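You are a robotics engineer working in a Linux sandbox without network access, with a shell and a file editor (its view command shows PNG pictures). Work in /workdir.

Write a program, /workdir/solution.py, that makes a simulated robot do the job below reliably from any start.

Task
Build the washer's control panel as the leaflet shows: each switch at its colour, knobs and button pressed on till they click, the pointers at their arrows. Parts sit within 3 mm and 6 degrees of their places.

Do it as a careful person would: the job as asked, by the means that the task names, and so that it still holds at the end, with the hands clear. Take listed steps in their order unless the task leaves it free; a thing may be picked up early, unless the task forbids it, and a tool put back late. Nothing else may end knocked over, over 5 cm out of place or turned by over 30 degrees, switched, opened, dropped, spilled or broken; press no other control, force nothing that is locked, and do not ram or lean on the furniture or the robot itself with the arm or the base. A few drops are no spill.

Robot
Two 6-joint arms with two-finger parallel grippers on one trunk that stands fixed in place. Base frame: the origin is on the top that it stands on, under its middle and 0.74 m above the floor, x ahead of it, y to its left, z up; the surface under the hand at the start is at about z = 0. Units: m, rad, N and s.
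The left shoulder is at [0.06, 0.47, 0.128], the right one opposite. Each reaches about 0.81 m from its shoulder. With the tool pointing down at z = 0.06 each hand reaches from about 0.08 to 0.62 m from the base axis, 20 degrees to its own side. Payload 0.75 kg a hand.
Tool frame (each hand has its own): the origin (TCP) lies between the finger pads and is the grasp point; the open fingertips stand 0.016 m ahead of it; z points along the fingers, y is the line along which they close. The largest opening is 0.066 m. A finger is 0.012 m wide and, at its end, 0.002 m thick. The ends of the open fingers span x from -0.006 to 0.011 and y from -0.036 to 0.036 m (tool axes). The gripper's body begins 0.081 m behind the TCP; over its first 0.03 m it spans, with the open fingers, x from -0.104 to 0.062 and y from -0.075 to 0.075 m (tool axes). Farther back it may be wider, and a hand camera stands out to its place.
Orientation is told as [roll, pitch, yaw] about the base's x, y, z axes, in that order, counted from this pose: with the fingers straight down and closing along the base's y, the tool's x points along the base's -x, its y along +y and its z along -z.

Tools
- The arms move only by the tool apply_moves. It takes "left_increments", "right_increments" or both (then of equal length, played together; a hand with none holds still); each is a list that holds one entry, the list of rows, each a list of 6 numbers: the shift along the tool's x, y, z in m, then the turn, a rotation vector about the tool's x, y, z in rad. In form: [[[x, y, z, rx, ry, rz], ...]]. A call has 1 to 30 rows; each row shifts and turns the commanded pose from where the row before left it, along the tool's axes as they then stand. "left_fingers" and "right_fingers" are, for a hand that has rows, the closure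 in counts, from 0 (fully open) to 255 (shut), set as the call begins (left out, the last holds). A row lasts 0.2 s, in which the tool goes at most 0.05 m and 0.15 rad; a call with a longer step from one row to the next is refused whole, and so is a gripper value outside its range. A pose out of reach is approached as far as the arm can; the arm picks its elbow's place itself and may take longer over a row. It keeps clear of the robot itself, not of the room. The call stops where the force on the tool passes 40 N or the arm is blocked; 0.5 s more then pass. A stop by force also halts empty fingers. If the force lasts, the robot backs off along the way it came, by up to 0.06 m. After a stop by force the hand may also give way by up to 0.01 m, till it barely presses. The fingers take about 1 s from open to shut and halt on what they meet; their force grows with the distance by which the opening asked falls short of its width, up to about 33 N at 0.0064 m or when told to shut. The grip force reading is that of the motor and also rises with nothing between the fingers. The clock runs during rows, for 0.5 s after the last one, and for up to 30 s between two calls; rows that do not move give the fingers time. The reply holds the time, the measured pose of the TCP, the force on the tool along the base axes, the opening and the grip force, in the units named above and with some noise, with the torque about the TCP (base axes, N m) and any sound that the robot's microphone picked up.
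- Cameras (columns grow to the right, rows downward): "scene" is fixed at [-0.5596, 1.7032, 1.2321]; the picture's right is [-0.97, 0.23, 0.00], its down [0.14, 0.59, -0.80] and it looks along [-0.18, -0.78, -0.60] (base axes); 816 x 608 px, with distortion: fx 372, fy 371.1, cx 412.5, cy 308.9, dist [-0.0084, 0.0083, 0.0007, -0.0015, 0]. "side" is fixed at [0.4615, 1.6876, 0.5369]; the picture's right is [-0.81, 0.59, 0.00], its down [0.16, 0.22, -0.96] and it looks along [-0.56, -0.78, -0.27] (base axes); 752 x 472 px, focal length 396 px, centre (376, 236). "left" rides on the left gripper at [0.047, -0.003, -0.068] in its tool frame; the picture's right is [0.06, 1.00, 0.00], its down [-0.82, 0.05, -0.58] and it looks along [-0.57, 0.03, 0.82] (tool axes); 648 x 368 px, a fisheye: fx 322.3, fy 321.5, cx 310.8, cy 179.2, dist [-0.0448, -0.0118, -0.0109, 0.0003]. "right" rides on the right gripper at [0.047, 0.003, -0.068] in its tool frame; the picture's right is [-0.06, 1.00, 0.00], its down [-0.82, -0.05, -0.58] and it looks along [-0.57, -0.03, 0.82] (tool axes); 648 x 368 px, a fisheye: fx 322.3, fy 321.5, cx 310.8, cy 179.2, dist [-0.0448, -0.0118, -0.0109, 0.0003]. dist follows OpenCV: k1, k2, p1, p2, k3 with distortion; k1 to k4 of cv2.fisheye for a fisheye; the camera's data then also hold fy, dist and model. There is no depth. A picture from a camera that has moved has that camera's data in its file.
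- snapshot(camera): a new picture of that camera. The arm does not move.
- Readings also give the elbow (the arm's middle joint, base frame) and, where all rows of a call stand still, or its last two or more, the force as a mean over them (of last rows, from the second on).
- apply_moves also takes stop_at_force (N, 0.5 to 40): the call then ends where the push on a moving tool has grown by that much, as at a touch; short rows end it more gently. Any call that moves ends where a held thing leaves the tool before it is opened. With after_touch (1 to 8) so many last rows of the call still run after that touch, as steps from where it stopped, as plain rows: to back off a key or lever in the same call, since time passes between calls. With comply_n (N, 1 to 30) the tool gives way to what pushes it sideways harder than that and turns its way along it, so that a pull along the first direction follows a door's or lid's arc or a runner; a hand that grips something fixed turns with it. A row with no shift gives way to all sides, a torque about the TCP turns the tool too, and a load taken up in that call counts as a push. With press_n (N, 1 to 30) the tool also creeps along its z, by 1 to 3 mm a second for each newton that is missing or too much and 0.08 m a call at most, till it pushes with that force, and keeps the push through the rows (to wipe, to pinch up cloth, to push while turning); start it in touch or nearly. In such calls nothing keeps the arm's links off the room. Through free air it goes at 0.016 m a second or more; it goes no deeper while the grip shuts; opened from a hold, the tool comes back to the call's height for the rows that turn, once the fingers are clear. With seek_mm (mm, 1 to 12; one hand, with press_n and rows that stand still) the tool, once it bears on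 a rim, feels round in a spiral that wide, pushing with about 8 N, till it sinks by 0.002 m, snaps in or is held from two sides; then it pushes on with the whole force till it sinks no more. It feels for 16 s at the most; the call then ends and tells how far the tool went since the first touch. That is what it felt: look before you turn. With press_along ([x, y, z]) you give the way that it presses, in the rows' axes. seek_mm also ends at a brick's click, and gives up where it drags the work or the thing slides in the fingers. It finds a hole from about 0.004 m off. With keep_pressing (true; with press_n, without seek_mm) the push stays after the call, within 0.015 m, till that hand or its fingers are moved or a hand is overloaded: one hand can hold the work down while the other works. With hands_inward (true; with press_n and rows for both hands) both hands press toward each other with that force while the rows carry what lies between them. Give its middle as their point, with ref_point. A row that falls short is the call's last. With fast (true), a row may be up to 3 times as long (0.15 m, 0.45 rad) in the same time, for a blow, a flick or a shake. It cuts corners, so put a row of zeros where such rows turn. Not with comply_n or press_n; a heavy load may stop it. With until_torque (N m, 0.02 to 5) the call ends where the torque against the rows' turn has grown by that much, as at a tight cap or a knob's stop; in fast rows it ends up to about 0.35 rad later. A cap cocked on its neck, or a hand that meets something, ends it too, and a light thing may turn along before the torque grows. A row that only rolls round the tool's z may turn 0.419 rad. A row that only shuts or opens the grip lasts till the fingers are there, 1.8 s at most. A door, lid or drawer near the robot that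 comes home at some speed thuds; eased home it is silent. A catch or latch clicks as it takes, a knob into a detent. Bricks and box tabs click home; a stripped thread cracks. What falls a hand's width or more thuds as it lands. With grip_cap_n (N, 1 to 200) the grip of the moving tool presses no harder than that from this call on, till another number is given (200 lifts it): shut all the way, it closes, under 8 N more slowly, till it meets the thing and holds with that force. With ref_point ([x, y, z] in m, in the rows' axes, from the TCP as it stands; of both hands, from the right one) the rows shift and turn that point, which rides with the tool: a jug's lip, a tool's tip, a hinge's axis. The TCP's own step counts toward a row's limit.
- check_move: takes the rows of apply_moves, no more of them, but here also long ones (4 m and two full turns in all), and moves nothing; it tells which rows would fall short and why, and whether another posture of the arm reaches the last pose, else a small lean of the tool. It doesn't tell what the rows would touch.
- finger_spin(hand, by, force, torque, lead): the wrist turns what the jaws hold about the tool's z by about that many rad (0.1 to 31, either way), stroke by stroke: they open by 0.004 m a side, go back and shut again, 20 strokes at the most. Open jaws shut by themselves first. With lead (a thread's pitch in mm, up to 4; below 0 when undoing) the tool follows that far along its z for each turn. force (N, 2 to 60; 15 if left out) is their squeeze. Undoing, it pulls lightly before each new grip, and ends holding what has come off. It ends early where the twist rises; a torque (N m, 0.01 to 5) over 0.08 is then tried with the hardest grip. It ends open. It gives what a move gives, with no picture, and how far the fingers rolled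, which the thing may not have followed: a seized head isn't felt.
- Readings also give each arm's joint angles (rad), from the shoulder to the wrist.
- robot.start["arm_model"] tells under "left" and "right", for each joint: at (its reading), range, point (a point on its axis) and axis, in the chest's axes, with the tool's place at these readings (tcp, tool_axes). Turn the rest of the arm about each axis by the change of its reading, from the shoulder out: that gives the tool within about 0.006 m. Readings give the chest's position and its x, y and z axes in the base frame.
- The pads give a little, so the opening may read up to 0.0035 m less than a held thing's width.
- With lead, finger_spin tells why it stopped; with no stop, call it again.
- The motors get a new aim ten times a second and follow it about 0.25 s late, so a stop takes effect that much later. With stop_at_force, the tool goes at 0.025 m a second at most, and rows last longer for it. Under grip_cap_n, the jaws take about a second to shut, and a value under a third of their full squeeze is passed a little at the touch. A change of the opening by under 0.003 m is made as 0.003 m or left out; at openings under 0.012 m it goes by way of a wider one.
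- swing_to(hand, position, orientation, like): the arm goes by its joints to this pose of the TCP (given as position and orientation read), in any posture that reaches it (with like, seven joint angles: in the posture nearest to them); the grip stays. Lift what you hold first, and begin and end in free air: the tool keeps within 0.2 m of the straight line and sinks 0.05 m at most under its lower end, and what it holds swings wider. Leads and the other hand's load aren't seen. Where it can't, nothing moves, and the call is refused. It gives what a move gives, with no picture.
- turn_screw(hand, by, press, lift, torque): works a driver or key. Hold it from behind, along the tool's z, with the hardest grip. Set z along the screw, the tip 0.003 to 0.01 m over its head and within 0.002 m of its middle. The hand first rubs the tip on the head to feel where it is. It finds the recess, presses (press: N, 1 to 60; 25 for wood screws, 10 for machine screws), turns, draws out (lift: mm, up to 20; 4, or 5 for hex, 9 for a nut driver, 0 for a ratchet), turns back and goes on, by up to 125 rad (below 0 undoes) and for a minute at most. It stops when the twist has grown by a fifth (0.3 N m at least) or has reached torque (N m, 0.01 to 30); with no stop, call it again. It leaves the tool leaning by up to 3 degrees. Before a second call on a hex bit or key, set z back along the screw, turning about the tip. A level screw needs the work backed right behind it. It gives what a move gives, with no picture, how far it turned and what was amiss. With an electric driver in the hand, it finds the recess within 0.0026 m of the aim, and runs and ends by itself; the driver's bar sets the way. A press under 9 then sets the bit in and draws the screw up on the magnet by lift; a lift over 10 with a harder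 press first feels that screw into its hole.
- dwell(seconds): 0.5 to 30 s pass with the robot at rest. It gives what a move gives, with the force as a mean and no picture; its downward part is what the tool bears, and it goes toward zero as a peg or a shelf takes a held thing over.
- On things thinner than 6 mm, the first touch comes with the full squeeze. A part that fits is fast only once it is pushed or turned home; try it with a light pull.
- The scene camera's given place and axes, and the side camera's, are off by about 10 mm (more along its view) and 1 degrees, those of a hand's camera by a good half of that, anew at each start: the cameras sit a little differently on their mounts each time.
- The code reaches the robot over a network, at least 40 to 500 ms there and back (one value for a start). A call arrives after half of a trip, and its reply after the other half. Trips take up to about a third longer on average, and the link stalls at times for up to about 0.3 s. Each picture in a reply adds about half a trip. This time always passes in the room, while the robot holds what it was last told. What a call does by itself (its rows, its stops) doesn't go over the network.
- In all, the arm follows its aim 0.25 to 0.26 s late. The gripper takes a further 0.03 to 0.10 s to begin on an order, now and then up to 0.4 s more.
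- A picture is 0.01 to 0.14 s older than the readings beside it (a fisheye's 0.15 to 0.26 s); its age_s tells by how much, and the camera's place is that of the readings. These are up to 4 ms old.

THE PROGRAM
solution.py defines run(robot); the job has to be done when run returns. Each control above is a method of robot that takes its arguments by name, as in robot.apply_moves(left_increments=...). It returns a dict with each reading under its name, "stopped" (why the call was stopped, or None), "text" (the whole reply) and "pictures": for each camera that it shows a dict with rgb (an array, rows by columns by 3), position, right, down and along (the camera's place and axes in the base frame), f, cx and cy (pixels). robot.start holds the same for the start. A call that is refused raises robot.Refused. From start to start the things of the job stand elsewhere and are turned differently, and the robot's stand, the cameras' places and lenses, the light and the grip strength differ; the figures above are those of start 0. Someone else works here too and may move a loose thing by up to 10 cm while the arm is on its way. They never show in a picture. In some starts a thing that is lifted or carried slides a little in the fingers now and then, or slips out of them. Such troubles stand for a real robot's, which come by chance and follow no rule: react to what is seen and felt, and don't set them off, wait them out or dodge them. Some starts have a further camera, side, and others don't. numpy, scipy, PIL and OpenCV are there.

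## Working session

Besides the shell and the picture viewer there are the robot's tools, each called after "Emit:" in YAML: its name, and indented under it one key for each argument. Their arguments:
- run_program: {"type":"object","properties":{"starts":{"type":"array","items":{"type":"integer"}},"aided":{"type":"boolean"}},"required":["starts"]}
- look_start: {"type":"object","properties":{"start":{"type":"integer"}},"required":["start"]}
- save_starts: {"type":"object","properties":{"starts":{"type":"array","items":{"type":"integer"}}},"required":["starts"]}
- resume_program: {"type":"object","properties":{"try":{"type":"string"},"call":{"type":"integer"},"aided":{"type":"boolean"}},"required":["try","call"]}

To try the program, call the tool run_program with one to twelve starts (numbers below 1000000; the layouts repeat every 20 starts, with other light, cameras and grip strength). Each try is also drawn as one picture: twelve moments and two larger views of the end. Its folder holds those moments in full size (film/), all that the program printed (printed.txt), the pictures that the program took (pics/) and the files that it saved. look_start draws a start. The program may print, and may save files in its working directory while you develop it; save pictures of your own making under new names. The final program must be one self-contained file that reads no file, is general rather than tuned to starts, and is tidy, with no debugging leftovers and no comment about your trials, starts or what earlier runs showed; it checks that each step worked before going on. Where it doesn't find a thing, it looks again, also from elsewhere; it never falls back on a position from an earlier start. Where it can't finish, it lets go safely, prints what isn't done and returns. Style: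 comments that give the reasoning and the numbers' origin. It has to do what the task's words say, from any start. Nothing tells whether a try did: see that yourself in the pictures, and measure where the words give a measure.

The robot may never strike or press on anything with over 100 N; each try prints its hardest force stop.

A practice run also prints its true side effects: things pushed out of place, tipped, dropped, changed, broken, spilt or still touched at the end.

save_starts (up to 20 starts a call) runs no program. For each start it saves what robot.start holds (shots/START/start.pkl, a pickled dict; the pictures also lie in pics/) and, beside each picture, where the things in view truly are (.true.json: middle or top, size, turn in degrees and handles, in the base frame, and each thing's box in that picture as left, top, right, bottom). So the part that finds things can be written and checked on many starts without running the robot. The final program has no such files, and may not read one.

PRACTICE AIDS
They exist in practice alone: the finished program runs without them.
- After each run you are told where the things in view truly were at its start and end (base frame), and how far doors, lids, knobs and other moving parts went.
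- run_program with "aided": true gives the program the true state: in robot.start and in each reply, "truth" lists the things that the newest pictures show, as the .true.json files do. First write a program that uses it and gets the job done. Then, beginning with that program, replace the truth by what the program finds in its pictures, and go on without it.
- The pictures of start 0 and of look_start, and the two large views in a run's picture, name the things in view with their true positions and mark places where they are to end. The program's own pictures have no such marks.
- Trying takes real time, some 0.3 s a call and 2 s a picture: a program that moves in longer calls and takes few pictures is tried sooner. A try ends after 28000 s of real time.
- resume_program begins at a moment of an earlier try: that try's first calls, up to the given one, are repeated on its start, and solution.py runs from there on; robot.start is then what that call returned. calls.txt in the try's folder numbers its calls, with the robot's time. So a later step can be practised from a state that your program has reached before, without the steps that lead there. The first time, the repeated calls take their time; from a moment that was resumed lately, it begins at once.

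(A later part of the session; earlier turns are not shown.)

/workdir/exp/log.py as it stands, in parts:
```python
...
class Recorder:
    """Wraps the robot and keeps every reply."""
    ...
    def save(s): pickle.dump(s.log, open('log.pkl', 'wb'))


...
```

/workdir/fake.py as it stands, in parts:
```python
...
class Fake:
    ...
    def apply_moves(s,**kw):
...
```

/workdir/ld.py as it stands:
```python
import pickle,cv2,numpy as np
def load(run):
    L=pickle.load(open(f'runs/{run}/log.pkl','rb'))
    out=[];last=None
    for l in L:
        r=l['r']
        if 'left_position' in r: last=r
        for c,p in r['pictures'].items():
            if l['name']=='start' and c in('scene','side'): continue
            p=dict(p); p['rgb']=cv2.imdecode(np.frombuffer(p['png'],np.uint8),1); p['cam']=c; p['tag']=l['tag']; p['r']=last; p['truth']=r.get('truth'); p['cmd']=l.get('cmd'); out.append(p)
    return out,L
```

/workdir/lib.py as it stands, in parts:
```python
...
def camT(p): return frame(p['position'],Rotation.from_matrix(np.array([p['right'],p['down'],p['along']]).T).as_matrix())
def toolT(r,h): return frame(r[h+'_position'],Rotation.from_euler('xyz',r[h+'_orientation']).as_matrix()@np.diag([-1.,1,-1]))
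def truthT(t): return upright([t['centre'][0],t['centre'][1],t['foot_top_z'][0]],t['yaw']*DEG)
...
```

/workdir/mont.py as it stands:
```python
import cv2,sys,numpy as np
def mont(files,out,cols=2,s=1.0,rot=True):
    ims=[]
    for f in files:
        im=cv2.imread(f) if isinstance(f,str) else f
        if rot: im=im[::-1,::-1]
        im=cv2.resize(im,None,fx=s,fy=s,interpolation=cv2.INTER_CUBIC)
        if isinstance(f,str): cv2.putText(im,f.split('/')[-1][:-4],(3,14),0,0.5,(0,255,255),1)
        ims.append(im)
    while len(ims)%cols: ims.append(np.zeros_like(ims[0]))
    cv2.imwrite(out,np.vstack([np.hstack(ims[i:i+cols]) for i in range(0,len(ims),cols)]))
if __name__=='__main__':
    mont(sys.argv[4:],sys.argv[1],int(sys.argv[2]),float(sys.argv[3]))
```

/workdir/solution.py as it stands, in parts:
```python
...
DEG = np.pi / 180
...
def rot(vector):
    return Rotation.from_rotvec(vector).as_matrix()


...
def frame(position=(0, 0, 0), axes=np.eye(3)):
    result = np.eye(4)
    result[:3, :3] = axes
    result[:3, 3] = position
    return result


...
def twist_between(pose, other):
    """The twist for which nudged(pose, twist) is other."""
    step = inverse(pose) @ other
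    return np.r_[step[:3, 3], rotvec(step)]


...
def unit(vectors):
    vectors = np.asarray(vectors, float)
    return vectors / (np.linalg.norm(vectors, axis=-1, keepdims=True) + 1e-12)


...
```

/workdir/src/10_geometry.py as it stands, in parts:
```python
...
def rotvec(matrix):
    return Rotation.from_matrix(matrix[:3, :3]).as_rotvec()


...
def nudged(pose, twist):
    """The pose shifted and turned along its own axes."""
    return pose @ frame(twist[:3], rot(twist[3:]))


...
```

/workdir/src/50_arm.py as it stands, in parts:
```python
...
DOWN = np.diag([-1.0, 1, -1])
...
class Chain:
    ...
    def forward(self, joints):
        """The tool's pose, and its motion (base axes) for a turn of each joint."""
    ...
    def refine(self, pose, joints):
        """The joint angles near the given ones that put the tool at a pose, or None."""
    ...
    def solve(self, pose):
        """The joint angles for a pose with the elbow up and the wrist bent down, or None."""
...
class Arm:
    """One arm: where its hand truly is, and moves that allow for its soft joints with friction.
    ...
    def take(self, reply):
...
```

```bash
cd /workdir && cat > an13.py <<'E'
from lib import *
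import re
class R0:
    def __init__(s,start): s.start=start
SEQ=[]
for st in (16,36,56):
  L=pickle.load(open(f'runs/005_start{st}/log.pkl','rb'))
  contact=set()
  for line in open(f'runs/005_start{st}/printed.txt'):
      m=re.match(r'\[(\d+) \d+\]   z',line)
      if m: contact|={int(m[1]),int(m[1])+1,int(m[1])+2,int(m[1])+3}
  for h in('left','right'):
    a=Arm(R0(L[0]['r']),h); cmd=a.command.copy(); S=[]
    for i,e in enumerate(L):
        if e['name']!='apply_moves' or h+'_increments' not in e['kw']: continue
        rows=np.array(e['kw'][h+'_increments'][0]); q0=a.joints; way=[]; q=q0
        for r in rows:
            cmd=nudged(cmd,r); q=a.chain.refine(cmd,q)
            if q is None: break
            way.append(q)
        a.take(e['r'])
        if e['r']['stopped']: cmd=a.chain.forward(a.joints)[0]
        if q is not None: S.append(dict(i=i,way=np.array(way),q0=q0,q=a.joints,contact=i in contact,stop=bool(e['r']['stopped']),J=a.chain.forward(a.joints)[1],len=np.linalg.norm(rows[:,:3].sum(0)),w=a.wound,rest=not rows[-1].any()))
    SEQ.append(S)
pickle.dump(SEQ,open('an13.pkl','wb'))
for S in SEQ[4:]:
    for s in S[::7]: print(s['i'],s['contact'],(s['way'][-1]-s['q']-s['w'])*1e3,s['q'])
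E
python3 an13.py
```

```text
2 False [ 6.75 -0.73 -4.9  -5.44  7.42  7.82] [ 0.77 -0.14  1.91  0.13  1.49  0.75]
16 False [ 2.47  4.34 -3.28  7.15  3.65  1.1 ] [1.3  0.6  1.19 0.03 1.37 2.16]
30 False [  9.92   8.85 -15.73 -11.84   7.69  16.81] [ 0.36 -0.09  1.84  0.03  1.41 -1.03]
39 False [  4.76   3.92 -12.24 -20.82  10.85  11.04] [ 0.35  0.09  2.14  0.03  0.9  -1.03]
48 True [ -2.27 -17.86 -15.89  15.21   3.23  -5.99] [ 1.38  0.36  1.69 -0.    1.11  1.15]
55 False [ -7.34 -22.58  -8.94  17.36   3.48 -12.06] [ 1.38  0.28  1.61 -0.    1.24  1.16]
68 False [ 5.62 13.51 -7.31 -6.71  3.84  3.38] [ 0.68 -0.12  1.86  0.03  1.41  0.13]
79 False [ 0.87  0.34  3.51  8.49 -3.09 -2.23] [ 1.29  0.45  1.57 -0.02  1.13  1.08]
86 True [ -3.49 -26.16  -9.56  18.28  -4.97 -16.86] [ 1.29  0.46  1.59 -0.02  1.09  1.09]
95 False [ 2.35  3.58 -8.8  -7.28  7.36  7.77] [ 0.63  0.13  1.58  0.03  1.46 -0.83]
107 False [  0.05 -18.6  -18.98 -17.1    9.04  15.66] [ 0.47  0.08  2.13  0.03  0.9  -0.95]
116 False [-1.   -2.27 -0.39  2.19  1.04 -2.47] [1.16 0.53 1.37 0.03 1.29 0.93]
124 True [  4.32 -26.48  -0.12  -1.44 -13.86  -3.33] [1.17 0.54 1.36 0.02 1.28 0.97]
131 False [ 0.58  0.1  -0.7   2.29  0.84 -6.75] [1.18 0.48 1.27 0.01 1.39 0.96]
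144 False [-2.   13.24 -4.46 -3.41  5.16 -5.78] [ 0.87 -0.3   2.04  0.03  1.42  1.78]
154 False [-0.3   5.2  -2.98  6.83  1.91 -4.03] [ 1.1   0.59  1.15 -0.    1.41 -2.27]
162 True [ -0.53 -31.48  -6.54  -2.66  -6.13  -7.99] [ 1.09  0.63  1.26  0.02  1.25 -2.29]
170 False [ 1.15 -1.7  -0.2   2.44  2.97 -8.89] [ 1.09  0.57  1.09  0.02  1.45 -2.29]
183 False [  6.03   9.89 -14.57  -6.83  14.41  -2.03] [ 0.9   0.04  1.69  0.03  1.43 -0.93]
193 False [-0.12  0.87 -0.02  2.83  1.85 -3.1 ] [ 1.01  0.74  1.05  0.06  1.33 -2.4 ]
200 True [  0.42 -28.98 -14.76  -4.43   2.     2.12] [ 1.01  0.73  1.07  0.06  1.29 -2.4 ]
208 False [ 1.25 -1.95 -5.53  1.35  7.38 -2.42] [ 1.01  0.7   0.87  0.05  1.53 -2.39]
1 False [ 1.56  0.11 -1.3  -7.1  -5.54  3.11] [ 0.35 -0.11  1.81  0.01  1.46  0.35]
222 False [ 2.86 -7.1   1.15  7.55  0.17  2.65] [ 1.15  0.54  1.2  -0.03  1.43 -0.92]
232 False [  2.9   -9.22  -0.04 -17.     3.37   3.98] [-0.    0.19  2.    0.04  0.92  2.7 ]
242 False [  1.64 -13.43 -11.79   1.53   4.46   2.36] [1.23 0.83 0.78 0.03 1.53 1.45]
249 True [ -1.75 -27.47   2.66   5.29  -6.75  -3.64] [1.23 0.83 0.8  0.03 1.51 1.45]
257 False [ -3.3    2.69 -19.69   9.18   7.5   -1.5 ] [1.23 0.82 0.62 0.03 1.66 1.44]
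267 False [-3.15  4.12  2.71  5.98  0.76  3.97] [ 0.95 -0.02  2.32  0.04  0.83  0.26]
276 True [ -2.39  -2.24 -10.48  11.35   6.56  -3.27] [1.4  0.62 1.15 0.08 1.34 0.05]
283 True [  3.88 -24.92 -14.96   3.19   7.1   -9.48] [1.4  0.64 1.17 0.07 1.3  0.05]
291 False [ -3.07  -1.9  -16.19   7.92   8.13  -3.54] [1.42 0.62 1.19 0.05 1.28 0.05]
301 False [-4.69  2.36 -6.95  0.4   4.79 -7.92] [ 0.67 -0.04  2.35  0.03  0.81 -0.57]
310 False [ -3.73  -3.4  -17.38  15.21  10.61  -1.68] [ 1.3   0.62  1.17  0.07  1.33 -0.03]
317 True [ -6.06   0.89 -16.61  14.89   6.32 -15.12] [ 1.3   0.63  1.19  0.07  1.3  -0.03]
324 True [  3.76 -40.01 -23.43   3.25  15.18  -0.37] [ 1.31  0.65  1.21  0.06  1.27 -0.04]
333 False [ -0.99   1.01 -11.35   1.13   7.09   0.42] [0.82 0.46 1.52 0.05 1.18 0.09]
343 False [-2.04  0.6  -5.87 -0.04  0.36  2.65] [0.81 0.39 1.43 0.04 1.32 0.13]
351 True [-1.56 -3.71 -9.29  4.32  6.22 -5.05] [ 1.2   0.69  1.04  0.05  1.44 -0.11]
358 True [ -3.39 -28.11 -18.56   9.01   5.22   1.67] [ 1.2   0.7   1.04  0.05  1.44 -0.11]
366 False [ -4.27   0.37 -17.71  12.69   9.76  -0.65] [ 1.21  0.68  1.08  0.03  1.38 -0.1 ]
375 False [ 4.91  5.9  -7.68 -7.12  1.09 15.37] [ 0.58  0.28  1.89  0.04  0.96 -0.48]
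384 False [ -4.92  10.16 -26.54  10.57  10.99  -3.11] [ 1.1   0.68  0.92  0.07  1.56 -0.25]
392 True [ -8.11 -17.58 -15.14   9.16   1.88  -8.88] [ 1.09  0.65  1.08  0.08  1.35 -0.28]
399 True [ -5.62 -31.98  -8.43  -0.    -2.24   0.34] [ 1.09  0.66  1.08  0.08  1.37 -0.28]
407 False [  3.    -3.48 -14.7    4.23   4.31   0.73] [ 1.03  0.66  1.13  0.1   1.3  -0.3 ]
416 False [ 1.19  4.25 -3.23 -1.78 -3.85  8.72] [0.44 0.39 1.73 0.04 1.   0.42]
426 False [ -1.78 -24.66 -18.45  -0.8    4.22   0.48] [ 1.01  0.75  0.94  0.09  1.43 -0.33]
433 True [ -1.03 -29.23 -12.09  -1.87  -6.88  -8.71] [ 1.01  0.74  0.96  0.09  1.41 -0.33]
440 True [ -1.56 -26.35 -28.19  -1.62  19.74  -5.32] [ 1.01  0.75  0.99  0.08  1.39 -0.33]
448 False [ -4.05  10.32 -27.07   6.76  11.96   0.14] [ 1.01  0.72  0.89  0.06  1.52 -0.33]
```

```bash
cd /workdir && cat plot.py && cat > an14.py <<'E'
from lib import *
SEQ=pickle.load(open('an13.pkl','rb'))
W,H=500,330; ims=[]
for j in range(6):
    im=np.full((H,W,3),255,np.uint8); cv2.line(im,(0,H//2),(W,H//2),(0,0,0)); cv2.line(im,(W//2,0),(W//2,H),(0,0,0))
    for v in(-30,-20,-10,10,20,30): cv2.line(im,(0,H//2-4*v),(W,H//2-4*v),(220,220,220))
    for k,S in enumerate(SEQ):
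        for s in S:
            if s['contact'] or s['stop']: continue
            d=(s['q']-s['q0'])[j]*1e3; x=np.arcsinh(d/3)*32; y=(s['way'][-1]-s['q'])[j]*1e3
            cv2.circle(im,(int(W/2+x),int(H/2-4*y)),2,[(255,0,0),(0,0,255),(255,150,0),(0,150,255),(150,0,150),(0,150,0)][k],-1)
    cv2.putText(im,f'j{j+1}',(4,14),0,.5,(0,0,0)); ims.append(im)
mont(ims,'v/a.png',3,1,False)
E
python3 an14.py
```

```text
import cv2,numpy as np
COLS=[(200,0,0),(0,0,220),(0,150,0),(0,140,220),(150,0,150),(100,100,100)]
def panel(t,ys,w=680,h=190,title=''):
    im=np.full((h,w,3),255,np.uint8); t=np.asarray(t,float); lo=min(np.min(y) for y in ys);hi=max(np.max(y) for y in ys)+1e-9
    f=lambda x,y:(int(40+(x-t.min())/(np.ptp(t)+1e-9)*(w-50)),int(h-10-(y-lo)/(hi-lo)*(h-20)))
    st=10**np.floor(np.log10((hi-lo)/2)); st*=(1 if (hi-lo)/st<8 else 2 if (hi-lo)/st<16 else 5)
    for g in np.arange(np.ceil(lo/st)*st,hi,st): cv2.line(im,f(t.min(),g),f(t.max(),g),(220,220,220)); cv2.putText(im,'%g'%round(g,4),(0,f(0,g)[1]+4),0,.35,(0,0,0))
    for y,c in zip(ys,COLS):
        P=[f(a,b) for a,b in zip(t,y)]
        for a,b in zip(P,P[1:]): cv2.line(im,a,b,c,1,cv2.LINE_AA)
        for a in P: cv2.circle(im,a,1,c,-1)
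    cv2.putText(im,title,(45,12),0,.45,(0,0,0)); return im
```

View /workdir/v/a.png

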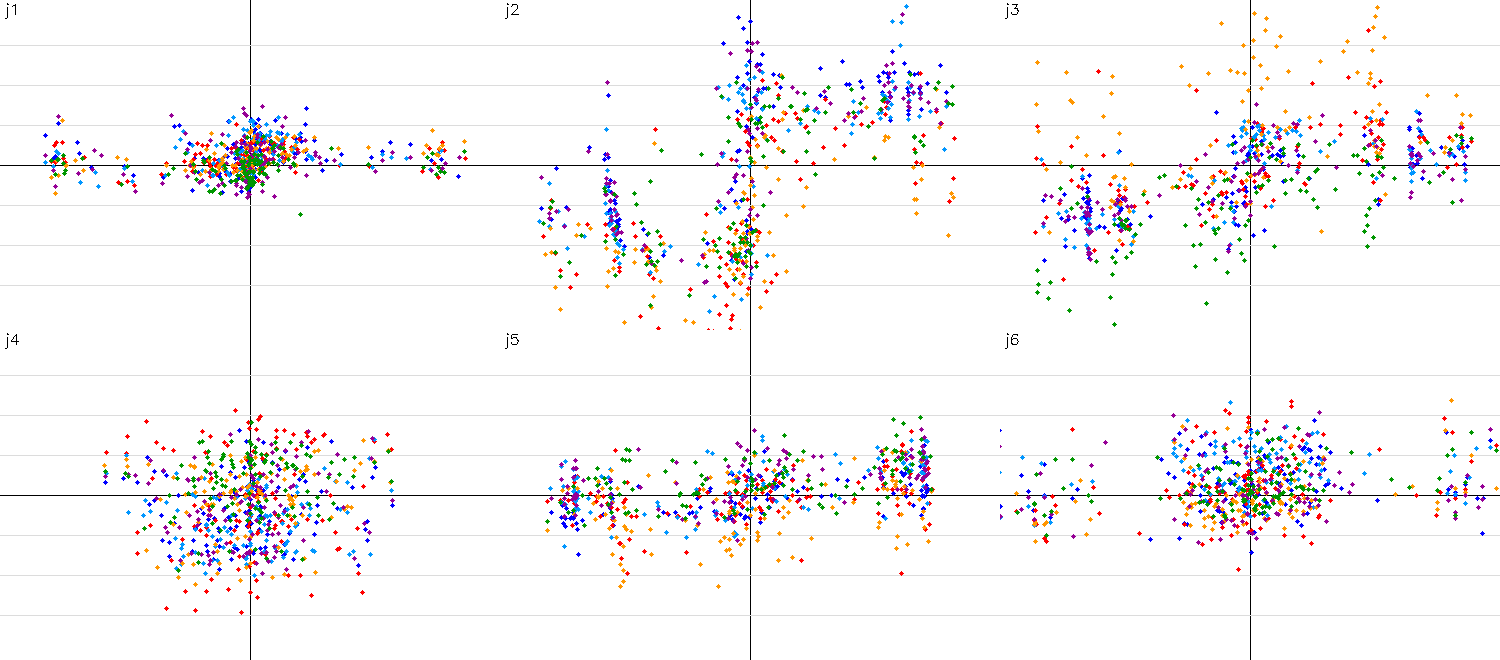

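```bash
cd /workdir && cat > an15.py <<'E'
from lib import *
import re
class R0:
    def __init__(s,start): s.start=start
OUT=[]
for st in (16,36,56):
  L=pickle.load(open(f'runs/005_start{st}/log.pkl','rb'))
  contact=set()
  for line in open(f'runs/005_start{st}/printed.txt'):
      m=re.match(r'\[(\d+) \d+\]   z',line)
      if m: contact|={int(m[1]),int(m[1])+1,int(m[1])+2,int(m[1])+3,int(m[1])+4}
  for h in('left','right'):
    a=Arm(R0(L[0]['r']),h); c0=a.command.copy(); cmd=np.eye(4); S=[]
    for i,e in enumerate(L):
        if e['name']!='apply_moves' or h+'_increments' not in e['kw']: continue
        rows=np.array(e['kw'][h+'_increments'][0]); q0=a.joints
        for r in rows: cmd=nudged(cmd,r)
        a.take(e['r'])
        if e['r']['stopped']: break
        if i not in contact and rows.any() and not rows[-1].any(): S.append(dict(i=i,cmd=cmd,q=a.joints,w=a.wound,dq=a.joints-q0,F=a.chain.forward(a.joints)))
    def res(x):
        out=[]
        for s in S:
            c=nudged(c0,x[:6]*1e-3)@s['cmd']; T,J=s['F']
            s['lag']=np.linalg.solve(J,np.r_[c[:3,3]-T[:3,3],rotvec(c[:3,:3]@T[:3,:3].T)])
            out.append((s['lag']-s['w']*x[6:12])*1e3/[2,6,5,3,3,4])
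        return np.ravel(out)
    r=least_squares(res,np.r_[np.zeros(6),np.ones(6)],loss='soft_l1'); e=res(r.x).reshape(-1,6)*[2,6,5,3,3,4]
    c=nudged(c0,r.x[:6]*1e-3)
    print(st,h,len(S),r.x,'mad',np.median(np.abs(e),0)*1.48,'mean',np.median(e,0),'rpy0',Rotation.from_matrix(c[:3,:3]@DOWN).as_euler('xyz')*1e3,L[0]['r'][h+'_orientation'])
    OUT.append(S)
pickle.dump(OUT,open('an15.pkl','wb'))
W,H=500,330; ims=[]
for j in range(6):
    im=np.full((H,W,3),255,np.uint8); cv2.line(im,(0,H//2),(W,H//2),(0,0,0)); cv2.line(im,(W//2,0),(W//2,H),(0,0,0))
    for v in(-30,-20,-10,10,20,30): cv2.line(im,(0,H//2-4*v),(W,H//2-4*v),(220,220,220))
    for k,S in enumerate(OUT):
        for s in S:
            d=s['dq'][j]*1e3; x=np.arcsinh(d/3)*32; y=s['lag'][j]*1e3
            cv2.circle(im,(int(W/2+x),int(H/2-4*y)),2,[(255,0,0),(0,0,255),(255,150,0),(0,150,255),(150,0,150),(0,150,0)][k],-1)
    cv2.putText(im,f'j{j+1}',(4,14),0,.5,(0,0,0)); ims.append(im)
mont(ims,'v/a.png',3,1,False)
E
python3 an15.py
```

```text
16 left 93 [ 0.98  2.17 -6.21 12.01 -4.36  0.01  0.62  0.61  0.72  0.26  0.99  0.15] mad [ 2.55 11.01  4.8   5.04  3.57  4.01] mean [-0.08 -6.84 -2.2   0.05 -1.07 -0.16] rpy0 [-0.17  1.    0.85] [0.012, 0.005, 0.0]
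16 right 43 [ -0.6    0.    -5.03  -2.28 -13.72   1.97   0.52   1.39   1.18   0.28   1.44   0.41] mad [ 3.14 12.35  5.9   3.46  3.97  4.82] mean [-0.38 -8.34 -3.7   0.35 -1.25  0.69] rpy0 [-2.72 -3.73  0.09] [-0.005, 0.01, 0.002]
36 left 21 [ 0.61  1.41 -7.34 16.07 -9.21  0.68  0.46  0.46  0.61  0.3   0.86  0.24] mad [ 2.45 10.79  5.62  3.87  4.55  2.97] mean [-0.16 -7.29 -3.03 -0.05 -0.56 -0.54] rpy0 [-4.07 -2.2  -2.72] [0.012, 0.007, -0.002]
36 right 57 [-2.26  1.69 -1.46 -4.98 -6.36  5.03  0.61  0.87  0.96  0.55  1.59  0.47] mad [ 2.25 12.87  7.1   4.33  3.21  4.12] mean [-0.21 -8.7  -3.94  0.39 -0.97  0.05] rpy0 [-2.05  2.61 -5.  ] [-0.007, 0.009, 0.0]
56 left 93 [ 0.43  0.77 -6.34 14.39 -7.86 -0.87  0.58  0.72  0.7   0.39  0.99  0.07] mad [ 2.86 10.99  5.73  4.36  4.5   3.39] mean [-0.04 -7.42 -2.91  0.43 -1.84 -0.05] rpy0 [-3.39 -0.87  0.84] [0.011, 0.007, 0.0]
56 right 93 [ 0.68 -1.   -1.69 -6.2  -7.75 -2.1   0.49  1.02  0.78  0.66  1.07  0.3 ] mad [ 2.34 12.05  9.68  4.31  5.95  4.22] mean [ 0.13 -8.14 -4.99  0.56 -1.64  0.  ] rpy0 [-2.8  -0.74  4.15] [-0.009, 0.007, 0.002]
```

View /workdir/v/a.png

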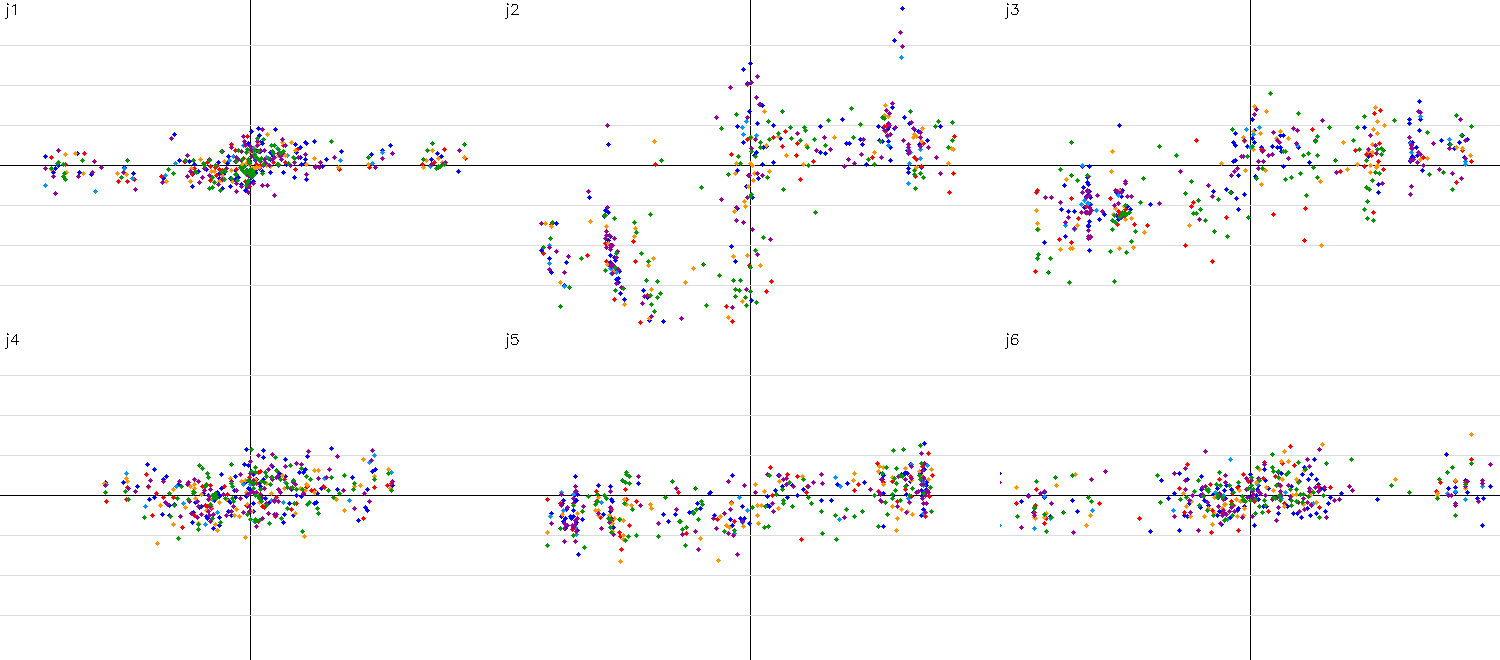

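```bash
cd /workdir && cat > an16.py <<'E'
from lib import *
OUT=pickle.load(open('an15.pkl','rb'))
S=[s for o in OUT for s in o]
lag=np.array([s['lag'] for s in S])*1e3; dq=np.array([s['dq'] for s in S])*1e3; w=np.array([s['w'] for s in S])*1e3; q=np.array([s['q'] for s in S])
r=np.array([np.linalg.norm(s['F'][1][:2,0]) for s in S])
E=np.zeros_like(lag); ok=np.abs(dq)>3
for j in range(6):
    for sg in(-1,1):
        m=(dq[:,j]*sg>3)&(np.abs(lag[:,j])<45); A=np.c_[np.ones(m.sum()),r[m]-0.45]
        x=np.linalg.lstsq(A,lag[m,j],rcond=None)[0]; E[m,j]=lag[m,j]-A@x; print(j+1,sg,m.sum(),x,'sd',E[m,j].std(),'reading',w[m,j].mean(),w[m,j].std())
C=np.array([[np.corrcoef(E[ok[:,a]&ok[:,b],a],E[ok[:,a]&ok[:,b],b])[0,1] for b in range(6)] for a in range(6)]); print(C)
i=np.array([s['i'] for s in S])
for j in range(6):
    m=ok[1:,j]&ok[:-1,j]&(np.diff(i)>0)&(np.diff(i)<3); print('lag1',j+1,m.sum(),np.corrcoef(E[1:,j][m],E[:-1,j][m])[0,1])
E
python3 an16.py
```

```text
1 -1 110 [ -1.74 -11.05] sd 2.3373434317208392 reading -1.8120203250612916 2.604286626734291
1 1 99 [ 1.7  -0.33] sd 2.1553212918021196 reading 2.093248114922723 1.9089633020257715
2 -1 141 [-27.58 -53.83] sd 9.447889298722577 reading -16.18621480221707 10.919810963444531
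2 1 148 [  5.77 -34.6 ] sd 5.977734473309526 reading 13.347710095016884 10.082915741888879
3 -1 172 [-11.17  -1.23] sd 6.472504526830814 reading -7.999177037112166 1.3875265646622439
3 1 163 [ 2.56 -5.94] sd 6.102743773649223 reading 7.078777366647251 5.153230642927367
4 -1 137 [-0.28 21.82] sd 3.37467329702122 reading -1.0555922125558883 2.736785336136563
4 1 121 [ 2.22 21.12] sd 3.714621643273052 reading 1.9716528926371735 2.1548295097420467
5 -1 169 [-4.76 -3.34] sd 4.461028730786539 reading -2.4526512234139726 1.2506128683165225
5 1 182 [ 1.61 -2.44] sd 4.325085085373601 reading 2.6210810404012697 1.057399988976777
6 -1 133 [ -1.71 -16.97] sd 3.795394852004284 reading -1.6455288915454442 4.25048342981291
6 1 153 [ 1.32 -6.14] sd 4.059783647473496 reading 0.9855621948576837 4.1830345953125
[[ 1.    0.07  0.03 -0.23 -0.05  0.53]
 [ 0.07  1.   -0.3  -0.09  0.14  0.08]
 [ 0.03 -0.3   1.    0.16 -0.77 -0.25]
 [-0.23 -0.09  0.16  1.   -0.02 -0.56]
 [-0.05  0.14 -0.77 -0.02  1.    0.11]
 [ 0.53  0.08 -0.25 -0.56  0.11  1.  ]]
lag1 1 105 0.283597952612605
lag1 2 188 0.23191863265202622
lag1 3 233 0.3142366989310606
lag1 4 134 0.4732293948250168
lag1 5 246 0.24606279275145057
lag1 6 166 0.362421929933598
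```

```bash
cd /workdir && cat > exp/e5.py <<'E'

def run(robot):
    robot = Recorder(robot); t0 = time.time()
    try: work(robot)
    finally: robot.save(); print('real', time.time() - t0)

def work(robot):
    a = Arm(robot, 'left'); cmd = [frame(a.tool[:3, 3], DOWN)]; fing = [0]
    def go(p, yaw, step=0.03, rest=2, tag='', **kw):
        goal = frame(p, rot(Z * yaw * DEG) @ DOWN); c = cmd[0]; rv = rotvec(goal[:3, :3] @ c[:3, :3].T)
        n = int(max(np.ceil(np.linalg.norm(goal[:3, 3] - c[:3, 3]) / step - 1e-9), np.ceil(np.linalg.norm(rv) / 0.13 - 1e-9)))
        P = [c] + [frame(c[:3, 3] + (goal[:3, 3] - c[:3, 3]) * k / n, rot(rv * k / n) @ c[:3, :3]) for k in range(1, n + 1)]
        rows = [twist_between(x, y).tolist() for x, y in zip(P, P[1:])] + [[0.] * 6] * rest
        robot.tag = tag; a.take(robot.apply_moves(left_increments=[rows], left_fingers=fing[0], **kw)); cmd[0] = goal
        robot.log[-1]['cmd'] = goal
        if a.reply['stopped']: cmd[0] = a.tool
    P = np.array([0.25, 0.0, 0.11]); go(P, -70)
    for k in range(6): go(P + [0, 0, .03], -70, .01, tag='up'); go(P, -70, .01, tag='down')
    for k in range(4): go(P + [0, 0, .03], -70, .003, tag='slowup'); go(P, -70, .003, tag='slowdown')
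    for k in range(5): go(P + [0.05, 0.2, .03], 0, tag='away'); go(P, -70, tag='back')
    for k in range(5): go(P, -70, tag='still')
    rad = unit([0.19, -0.47, 0]); tan = np.cross(Z, rad)
    for name, d in (('tan', tan), ('rad', rad)):
        for k in list(range(1, 11)) + list(range(9, -6, -1)) + list(range(-4, 1)): go(P + d * k * 0.7e-3, -70, tag=name)
    fing[0] = 255
    Q = np.array([0.42, 0.11, 0.10]); go(Q, -45, rest=5); Q[2] = 0.032; go(Q, -45, .01)
    for k in list(range(1, 22)) + list(range(18, -1, -3)): go(Q - [0, 0, k * 1.5e-3], -45, tag='touch')
    for force in (5, 12, 20):
        go(Q + [0, 0, .02], -45, .01); go(Q - [0, 0, 0.006], -45, .005, tag='before')
        go(cmd[0][:3, 3], -45, rest=6, tag='press%d' % force, press_n=force); print(a.reply['text'][-300:])
        go(cmd[0][:3, 3], -45, rest=3, tag='after')
        go(cmd[0][:3, 3] + [0, 0, .03], -45, .01, tag='lift')
        cmd[0] = frame(a.tool[:3, 3] + [0, 0, 0.008], cmd[0][:3, :3])
    go(Q + [0, 0, .02], -45, .01); go(Q, -45, .005, tag='before')
    go(Q - [0, 0, .03], -45, .002, tag='stopat', stop_at_force=5); print(a.reply['stopped'])
    go(cmd[0][:3, 3], -45, rest=3, tag='after')
    go(cmd[0][:3, 3], -45, rest=6, tag='seek', press_n=10, seek_mm=3); print(a.reply['stopped'], a.reply['text'][-300:])
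    go(cmd[0][:3, 3] + [0, 0, .05], -45, .01, tag='lift')
E
cat src/*.py exp/log.py exp/e5.py > solution.py && python3 fake.py 16 | tail -3
```

```text
None 
real 0.6462252140045166
rows 702
```

Emit:
run_program:
  starts: [16,36]

```text
start 16: the program ran to its end; ended at 260 s after 147 calls; force stops 0; side effects: none; picture: runs/006_start16/film.png
truly, at the start (base frame, m): panel chassis middle [0.234, 0.022, 0.021], turned -12.0 degrees; blue switch middle [0.372, 0.36, 0.026], turned -78.0 degrees; red switch middle [0.307, 0.274, 0.026], turned -30.0 degrees; black switch middle [0.38, 0.24, 0.026], turned -82.0 degrees; yellow switch middle [0.235, 0.263, 0.026], turned -126.0 degrees; green switch middle [0.285, 0.188, 0.026], turned 77.0 degrees; printed fascia middle [0.409, -0.429, 0.025], turned -154.0 degrees; small knob middle [0.22, -0.244, 0.014], turned -50.0 degrees; small knob middle [0.273, -0.3, 0.014], turned -18.0 degrees; large knob middle [0.37, -0.137, 0.01], turned -48.0 degrees; small knob middle [0.385, -0.255, 0.014], turned -29.0 degrees; start button middle [0.441, -0.284, 0.012], turned -89.0 degrees; beige knob tray middle [0.33, -0.331, 0.007], turned -89.0 degrees; panel leaflet middle [0.592, -0.01, 0.133], turned -90.0 degrees; beige switch tray middle [0.311, 0.295, 0.006], turned -86.0 degrees
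truly, at the end (base frame, m): panel chassis middle [0.234, 0.022, 0.021], turned -12.0 degrees; blue switch middle [0.372, 0.36, 0.026], turned -78.0 degrees; red switch middle [0.307, 0.274, 0.026], turned -30.0 degrees; black switch middle [0.38, 0.24, 0.026], turned -82.0 degrees; yellow switch middle [0.235, 0.263, 0.026], turned -126.0 degrees; green switch middle [0.285, 0.188, 0.026], turned 77.0 degrees; printed fascia middle [0.409, -0.429, 0.025], turned -154.0 degrees; small knob middle [0.22, -0.244, 0.014], turned -50.0 degrees; small knob middle [0.273, -0.3, 0.014], turned -18.0 degrees; large knob middle [0.37, -0.137, 0.01], turned -48.0 degrees; small knob middle [0.385, -0.255, 0.014], turned -29.0 degrees; start button middle [0.441, -0.284, 0.012], turned -89.0 degrees; panel leaflet middle [0.592, -0.01, 0.133], turned -90.0 degrees; beige switch tray middle [0.311, 0.295, 0.006], turned -86.0 degrees; beige knob tray middle [0.33, -0.331, 0.007], turned -89.0 degrees
right_gripper_force: 0.0
right_joint angles: [0.407, 0.115, 0.0, 1.464, 0.002, 1.576, 0.405]
right_elbow: [0.1458, -0.4331, 0.419]
left joints allow a turn about the tool's z of: [2.967, -2.967]
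chest position: [0.0002, -0.0002, 0.1279]
chest axes: [[1.0, 0.0, 0.0], [0.0, 1.0, 0.0], [0.0, 0.0, 1.0]]
force: 0.0
right_joint angles: [0.407, 0.115, 0.0, 1.464, 0.002, 1.576, 0.405]
right_elbow: [0.1458, -0.4331, 0.419]
left joints allow a turn about the tool's z of: [2.967, -2.967]
chest position: [0.0002, -0.0002, 0.1279]
chest axes: [[1.0, 0.0, 0.0002], [0.0, 1.0, 0.0001], [-0.0002, -0.0001, 1.0]]
force: 0.0
right_joint angles: [0.407, 0.115, 0.0, 1.464, 0.002, 1.576, 0.405]
right_elbow: [0.1458, -0.4331, 0.419]
left joints allow a turn about the tool's z of: [2.967, -2.967]
chest position: [0.0002, -0.0002, 0.1279]
chest axes: [[1.0, 0.0, 0.0003], [0.0, 1.0, 0.0001], [-0.0003, -0.0001, 1.0]]
stopped in row 15 (left hand): the force on the tool changed by as much as was asked; the commanded pose now lies on the row's line, as far along as the tool got
None 1.576, 0.405]
right_elbow: [0.1458, -0.4331, 0.419]
left joints allow a turn about the tool's z of: [2.967, -2.967]
the left tool went since the first touch: [-0.0033, 0.0027, 0.0]
chest position: [0.0002, -0.0002, 0.1279]
chest axes: [[1.0, 0.0, 0.0001], [0.0, 1.0, 0.0001], [-0.0001, -0.0001, 1.0]]
real 294.1789290904999

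start 36: the program ran to its end; ended at 242 s after 147 calls; force stops 0; side effects: none; picture: runs/006_start36/film.png
truly, at the start (base frame, m): panel chassis middle [0.234, 0.022, 0.021], turned -12.0 degrees; blue switch middle [0.372, 0.36, 0.026], turned -78.0 degrees; red switch middle [0.307, 0.274, 0.026], turned -30.0 degrees; black switch middle [0.38, 0.24, 0.026], turned -82.0 degrees; yellow switch middle [0.235, 0.263, 0.026], turned -126.0 degrees; green switch middle [0.285, 0.188, 0.026], turned 77.0 degrees; printed fascia middle [0.409, -0.429, 0.025], turned -154.0 degrees; small knob middle [0.22, -0.244, 0.014], turned -50.0 degrees; small knob middle [0.273, -0.3, 0.014], turned -18.0 degrees; large knob middle [0.37, -0.137, 0.01], turned -48.0 degrees; small knob middle [0.385, -0.255, 0.014], turned -29.0 degrees; start button middle [0.441, -0.284, 0.012], turned -89.0 degrees; beige knob tray middle [0.33, -0.331, 0.007], turned -89.0 degrees; panel leaflet middle [0.592, -0.01, 0.133], turned -90.0 degrees; beige switch tray middle [0.311, 0.295, 0.006], turned -86.0 degrees
truly, at the end (base frame, m): panel chassis middle [0.234, 0.022, 0.021], turned -12.0 degrees; blue switch middle [0.372, 0.36, 0.026], turned -78.0 degrees; red switch middle [0.307, 0.274, 0.026], turned -30.0 degrees; black switch middle [0.38, 0.24, 0.026], turned -82.0 degrees; yellow switch middle [0.235, 0.263, 0.026], turned -126.0 degrees; green switch middle [0.285, 0.188, 0.026], turned 77.0 degrees; printed fascia middle [0.409, -0.429, 0.025], turned -154.0 degrees; small knob middle [0.22, -0.244, 0.014], turned -50.0 degrees; small knob middle [0.273, -0.3, 0.014], turned -18.0 degrees; large knob middle [0.37, -0.137, 0.01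], turned -48.0 degrees; small knob middle [0.385, -0.255, 0.014], turned -29.0 degrees; start button middle [0.441, -0.284, 0.012], turned -89.0 degrees; panel leaflet middle [0.592, -0.01, 0.133], turned -90.0 degrees; beige switch tray middle [0.311, 0.295, 0.006], turned -86.0 degrees; beige knob tray middle [0.33, -0.331, 0.007], turned -89.0 degrees
59
right_gripper_force: 0.0
right_joint angles: [0.696, 0.089, 0.0, 1.497, 0.003, 1.567, 0.696]
right_elbow: [0.1259, -0.4151, 0.4219]
left joints allow a turn about the tool's z of: [2.967, -2.967]
chest position: [0.0001, 0.0, 0.1279]
chest axes: [[1.0, 0.0, 0.0], [0.0, 1.0, 0.0], [0.0, 0.0, 1.0]]
t_gripper_force: 0.1
right_joint angles: [0.696, 0.089, 0.0, 1.497, 0.003, 1.567, 0.696]
right_elbow: [0.1259, -0.4151, 0.4219]
left joints allow a turn about the tool's z of: [2.967, -2.967]
chest position: [0.0001, 0.0, 0.1279]
chest axes: [[1.0, 0.0, 0.0002], [0.0, 1.0, 0.0], [-0.0002, 0.0, 1.0]]
er_force: 0.1
right_joint angles: [0.696, 0.089, 0.0, 1.497, 0.003, 1.567, 0.696]
right_elbow: [0.1259, -0.4151, 0.4219]
left joints allow a turn about the tool's z of: [2.967, -2.967]
chest position: [0.0001, 0.0, 0.1279]
chest axes: [[1.0, 0.0, 0.0003], [0.0, 1.0, 0.0001], [-0.0003, -0.0001, 1.0]]
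stopped in row 13 (left hand): the force on the tool changed by as much as was asked; the commanded pose now lies on the row's line, as far along as the tool got
None 3, 1.567, 0.696]
right_elbow: [0.1259, -0.4151, 0.4219]
left joints allow a turn about the tool's z of: [2.967, -2.967]
the left tool went since the first touch: [-0.0044, 0.0022, 0.0]
chest position: [0.0001, 0.0, 0.1279]
chest axes: [[1.0, 0.0, 0.0002], [0.0, 1.0, 0.0001], [-0.0002, -0.0001, 1.0]]
real 258.9330940246582
```

```bash
cd /workdir && cat > an17.py <<'E'
from lib import *
class R0:
    def __init__(s,start): s.start=start
L=pickle.load(open(f'runs/006_start{sys.argv[1]}/log.pkl','rb')); a=Arm(R0(L[0]['r']),'left')
rad=unit([0.19,-0.47,0]); B=np.array([rad,np.cross(Z,rad),Z]); np.set_printoptions(precision=1)
for i,e in enumerate(L):
    if e['name']!='apply_moves': continue
    q0=a.joints; a.take(e['r']); qc=a.chain.refine(e['cmd'],a.joints)
    if e['tag'] in sys.argv[2].split(','):
        print('%-8s'%e['tag'],'%5.1f'%e['r']['time_s'],B@(a.tool[:3,3]-[0.25,0,0])*1e3 if i<95 else (a.tool[:3,3]-[.42,.11,0])*1e3,'cz %.1f'%(e['cmd'][2,3]*1e3),'lag',(qc-a.joints)*1e3,'F',np.array(e['r']['left_mean force']))
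E
python3 an17.py 16 up,down,slowup,slowdown,away,back,still,tan | sed 's/  */ /g'
```

```text
up 4.9 [ -3.5 0.8 138.7] cz 140.0 lag [ 0.5 1. -6.1 2.5 -10.8 -3.3] F [-4.7 11.6 -4.8]
down 6.6 [ -1.8 0.9 118. ] cz 110.0 lag [ 1.1 11.2 7.8 2. -19. -2.9] F [ 1.8 -3.6 4.6]
up 8.3 [ -4.4 -0.2 135.8] cz 140.0 lag [ -1.4 -0.1 -14.1 2.7 -6.8 -3.2] F [-3.7 9.4 -5. ]
down 10.0 [ -2.6 0.1 116.5] cz 110.0 lag [ -1.1 12.1 1.3 3.1 -15.3 -3.2] F [ 2.3 -4. 4.3]
up 11.7 [ -4. -0.3 137.7] cz 140.0 lag [ -1.7 0.5 -8.7 2.6 -10.8 -1.5] F [-3.5 10.5 -4.9]
down 13.4 [ -2.8 -0.3 115. ] cz 110.0 lag [ -1.8 11.5 -2.7 3.1 -11.7 -1.9] F [ 1.9 -4.7 4.3]
up 15.1 [ -4. -0.3 136.4] cz 140.0 lag [ -1.7 0.2 -12.5 2.6 -6.6 -1.5] F [-3.9 10.1 -5.1]
down 16.8 [ -1.7 -0.4 117.2] cz 110.0 lag [ -2. 8.9 9.1 3.1 -19.9 -2.1] F [ 2.2 -4.5 4.2]
up 18.5 [ -2.8 -0.3 139. ] cz 140.0 lag [ -1.5 -1.8 -0.4 2.5 -13.7 -1.4] F [-4.6 10.9 -5.1]
down 20.1 [ -2.1 -0.1 116.4] cz 110.0 lag [ -1.9 9.4 5.5 4.1 -17.8 -2.1] F [ 1.6 -4.4 4.3]
up 21.9 [ -4.1 -0.1 136.2] cz 140.0 lag [ -1.2 -1.1 -11. 2.7 -8.8 -1. ] F [-3.8 9.6 -5. ]
down 23.6 [ -1.2 -0.2 118.4] cz 110.0 lag [ -1.5 8.9 13. 3. -21.9 -1.6] F [ 1.4 -2.9 4.5]
slowup 26.7 [ -3.5 -0.3 137.2] cz 140.0 lag [ -2.1 -1.9 -6.3 3.6 -10.7 -1.9] F [-4.1 10.7 -5. ]
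slowdown 29.8 [ -2.4 -0.2 115.3] cz 110.0 lag [ -2.1 8.3 3.7 4.2 -16.8 -2.3] F [ 2.3 -5.2 4.3]
slowup 32.9 [ -3.7 -0.2 136.6] cz 140.0 lag [ -2.4 -2.9 -6.6 4.7 -11.3 -2.2] F [-3.8 9.7 -5.1]
slowdown 36.0 [ -2.5 -0.4 114.9] cz 110.0 lag [ -2.4 7.2 4.2 4.3 -18.3 -2.7] F [ 2.5 -5.8 4.4]
slowup 39.1 [ -3.5 -0.5 137.3] cz 140.0 lag [ -2.5 -3.6 -3. 3.7 -14.2 -2.4] F [-3.9 10.1 -5.2]
slowdown 42.2 [ -2.5 -0.3 115.1] cz 110.0 lag [ -2.2 8.7 2.3 4.2 -15.9 -2.5] F [ 1.9 -5. 4.4]
slowup 45.3 [ -2.9 -0.3 137.2] cz 140.0 lag [-2.1 -2.4 -5.3 3.6 -9.1 -1.9] F [-4.2 10.5 -5. ]
slowdown 48.4 [ -1.7 -0.2 116.1] cz 110.0 lag [ -2. 8.4 6.2 4.1 -16.5 -2.2] F [ 1.4 -4.6 4.4]
away 51.5 [-167.6 121.1 137.5] cz 140.0 lag [ 0.7 -13.2 7.8 -0.5 -16.5 5.9] F [ 6.8 -8.9 0.2]
back 54.6 [ -6.1 -0.8 115.7] cz 110.0 lag [ -3.1 24.9 -23.1 4.1 -4.7 -16.4] F [-5.6 15. -3.1]
away 57.7 [-165.7 120.3 138. ] cz 140.0 lag [ -2.5 -18.3 16. -2.1 -20.9 3.2] F [ 7.3 -8.7 -0.2]
back 60.8 [ -3.8 0.6 116.1] cz 110.0 lag [ 0.2 12.7 -1. 2.2 -18.6 -6.8] F [-5.3 14.9 -3.2]
away 63.9 [-167.6 119.2 137.3] cz 140.0 lag [ -5. -13.1 7. 0.7 -18.7 -0. ] F [ 7.8 -9.3 0.5]
back 67.0 [ -3.7 -1. 115.4] cz 110.0 lag [ -3.2 13.8 -5.3 3.1 -13.4 -12.3] F [-5.9 14.6 -3.4]
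away 70.1 [-169.3 119.4 139.4] cz 140.0 lag [ -2.9 -4.8 3.8 0.8 -21. -1.1] F [ 7.6 -9.3 0.5]
back 73.2 [ -3.5 0.7 114.1] cz 110.0 lag [ 0.4 10.6 -4.3 2.2 -13.3 -6.6] F [-3.6 9.2 -1. ]
away 76.3 [-167.4 120.4 138.5] cz 140.0 lag [ -1. -12.6 10.5 -1.3 -20.5 4.4] F [ 7.4 -9.5 0.5]
back 79.4 [ -4.3 -0.7 114.6] cz 110.0 lag [ -3.2 12.4 -5.7 4.3 -15.6 -9.4] F [-5.2 13.8 -2.6]
still 80.5 [ -4.1 -0.8 114.6] cz 110.0 lag [ -3.3 11.7 -4.4 4.3 -16.1 -9.6] F [-4.2 11.6 -1.6]
still 81.6 [ -3.9 -0.9 114.7] cz 110.0 lag [ -3.5 11. -2.9 4.3 -17. -9.7] F [-3.8 10.6 -1.1]
still 82.7 [ -3.9 -1. 114.7] cz 110.0 lag [ -3.7 10.8 -2.6 4.3 -17.1 -10. ] F [-3.9 10. -1.2]
still 83.8 [ -3.7 -1.2 114.3] cz 110.0 lag [ -4. 11.6 -5.2 4.2 -13.2 -10.3] F [-3.1 9. -1. ]
still 84.9 [ -3.6 -1.2 114.3] cz 110.0 lag [ -4.1 11.2 -4.6 4.2 -13.5 -8.4] F [-2.9 8.4 -0.7]
tan 86.2 [ -3.4 -1.3 114.3] cz 110.0 lag [ -5.6 10.5 -3.4 4.2 -14. -9.9] F [-3.7 10.7 -0.9]
tan 87.5 [ -3.3 -1.3 114.3] cz 110.0 lag [ -6.9 10. -2.5 4.2 -14.3 -7.2] F [-4. 9.2 -1.2]
tan 88.8 [ -3.1 -1. 114.3] cz 110.0 lag [ -7.8 9.2 -1.2 4.3 -14.9 -6.1] F [-5.1 12.2 -1.9]
tan 90.1 [ -3.1 -0. 114.4] cz 110.0 lag [ -7.3 9.4 -1.2 4.3 -15. -5.5] F [-2.7 5.9 -0. ]
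tan 91.4 [ -2.9 1.4 114.3] cz 110.0 lag [ -5.9 8.4 0.2 4.3 -15.4 -4.1] F [-3.7 7.6 -0.9]
tan 92.7 [ -2.9 1.5 114.3] cz 110.0 lag [ -7. 8.2 0.4 4.3 -15.5 -5.3] F [-4. 7.6 -1. ]
tan 94.0 [ -2.8 2.2 114.5] cz 110.0 lag [ -7. 8.1 1.4 4.3 -16.3 -5.2] F [-3. 5.6 0. ]
tan 95.2 [ -2.7 3.2 114.3] cz 110.0 lag [ -6.3 7.6 1.5 4.3 -15.9 -4.6] F [-2.5 5.3 -0.4]
tan 96.5 [ -2.6 4. 114.2] cz 110.0 lag [ -6.3 7.3 1.8 4.3 -15.8 -4.5] F [-2.9 4.8 0.1]
tan 97.8 [ -2.6 4.9 114. ] cz 110.0 lag [ -5.7 7.3 1. 4.3 -15.1 -6. ] F [-2.5 4.7 -0.2]
tan 99.1 [ -2.7 5. 113.8] cz 110.0 lag [ -4.2 7.5 -0. 4.3 -14.3 -4.5] F [ 0.4 -1. 2.2]
tan 100.4 [ -2.8 5. 113.5] cz 110.0 lag [ -2.8 7.7 -1.3 4.3 -13.2 -3.1] F [ 0.8 -1.4 2.2]
tan 101.8 [ -2.8 5.1 113.5] cz 110.0 lag [ -1.3 5.9 1.7 4.4 -16.4 -1.5] F [-3.3 7.8 -1.3]
tan 103.1 [ -2.6 4.7 113.6] cz 110.0 lag [ -0.7 5.3 3. 4.4 -17.2 -0.9] F [-1.9 4.6 -0.2]
tan 104.3 [ -2.6 4.3 113.5] cz 110.0 lag [ -0.2 5.1 3. 4.4 -17. -0.4] F [-0.1 1.9 0.6]
tan 105.6 [ -2.8 3.8 113.4] cz 110.0 lag [ 0.3 5.8 1.5 4.4 -16.2 0.1] F [0.4 0.9 0.8]
tan 107.1 [ -2.9 3.3 113.2] cz 110.0 lag [ 0.7 6.1 0.4 4.4 -15.3 0.4] F [0.4 0.1 1.6]
tan 108.3 [ -2.8 2.9 113. ] cz 110.0 lag [ 1.2 5.8 0.2 4.4 -14.8 0.9] F [ 0.9 -0.8 1.7]
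tan 109.7 [ -2.9 2.4 112.8] cz 110.0 lag [ 2. 4.5 1.8 3.4 -17.1 0.8] F [ 1.2 -1.4 2.3]
tan 111.0 [ -2.9 1. 112.6] cz 110.0 lag [ 0.6 4.5 1.1 3.4 -16.5 -0.5] F [ 1.4 -2.4 1.8]
tan 112.3 [ -3. 0.5 112.5] cz 110.0 lag [ 1. 4.8 0.2 3.4 -15.9 -0.2] F [ 0.5 -0.4 1.3]
tan 113.6 [ -3.2 -0.4 112.4] cz 110.0 lag [ -0.2 5.4 -1.2 5.4 -15.1 -1.6] F [-1.8 5.7 -0.7]
tan 114.9 [ -3.2 -1. 112.4] cz 110.0 lag [ 0.1 5.4 -1.2 5.4 -15.1 -1.3] F [ 0.4 -0.1 0.9]
tan 116.2 [ -3.1 -1.7 112.2] cz 110.0 lag [ 0.1 4.7 -0.7 5.4 -14.9 -1.3] F [-2.2 6.8 -1.4]
tan 117.5 [ -2.8 -2.6 112.4] cz 110.0 lag [ -0.3 3.6 1.8 5.3 -16.3 -1.6] F [-2.3 8.2 -1.6]
tan 118.8 [ -2.7 -2.7 112.4] cz 110.0 lag [ -1.9 3.4 2.2 5.3 -16.5 -3.3] F [-0.8 3.3 -0. ]
tan 120.0 [ -2.6 -2.7 112.4] cz 110.0 lag [ -3.3 3. 2.9 5.3 -16.8 -4.7] F [-2.1 5.5 -0.6]
tan 121.3 [ -2.6 -2.6 112.3] cz 110.0 lag [ -4.5 2.8 2.9 5.3 -16.6 -5.9] F [-0.5 0.8 0.5]
tan 122.6 [ -2.6 -2.5 112.2] cz 110.0 lag [ -5.7 3. 2.3 5.3 -16.1 -7. ] F [-0.3 -0.1 0.8]
tan 123.9 [ -2.8 -1.6 112.2] cz 110.0 lag [ -5.2 3.6 1.1 5.3 -15.6 -6.6] F [-0.9 2.2 0.3]
```

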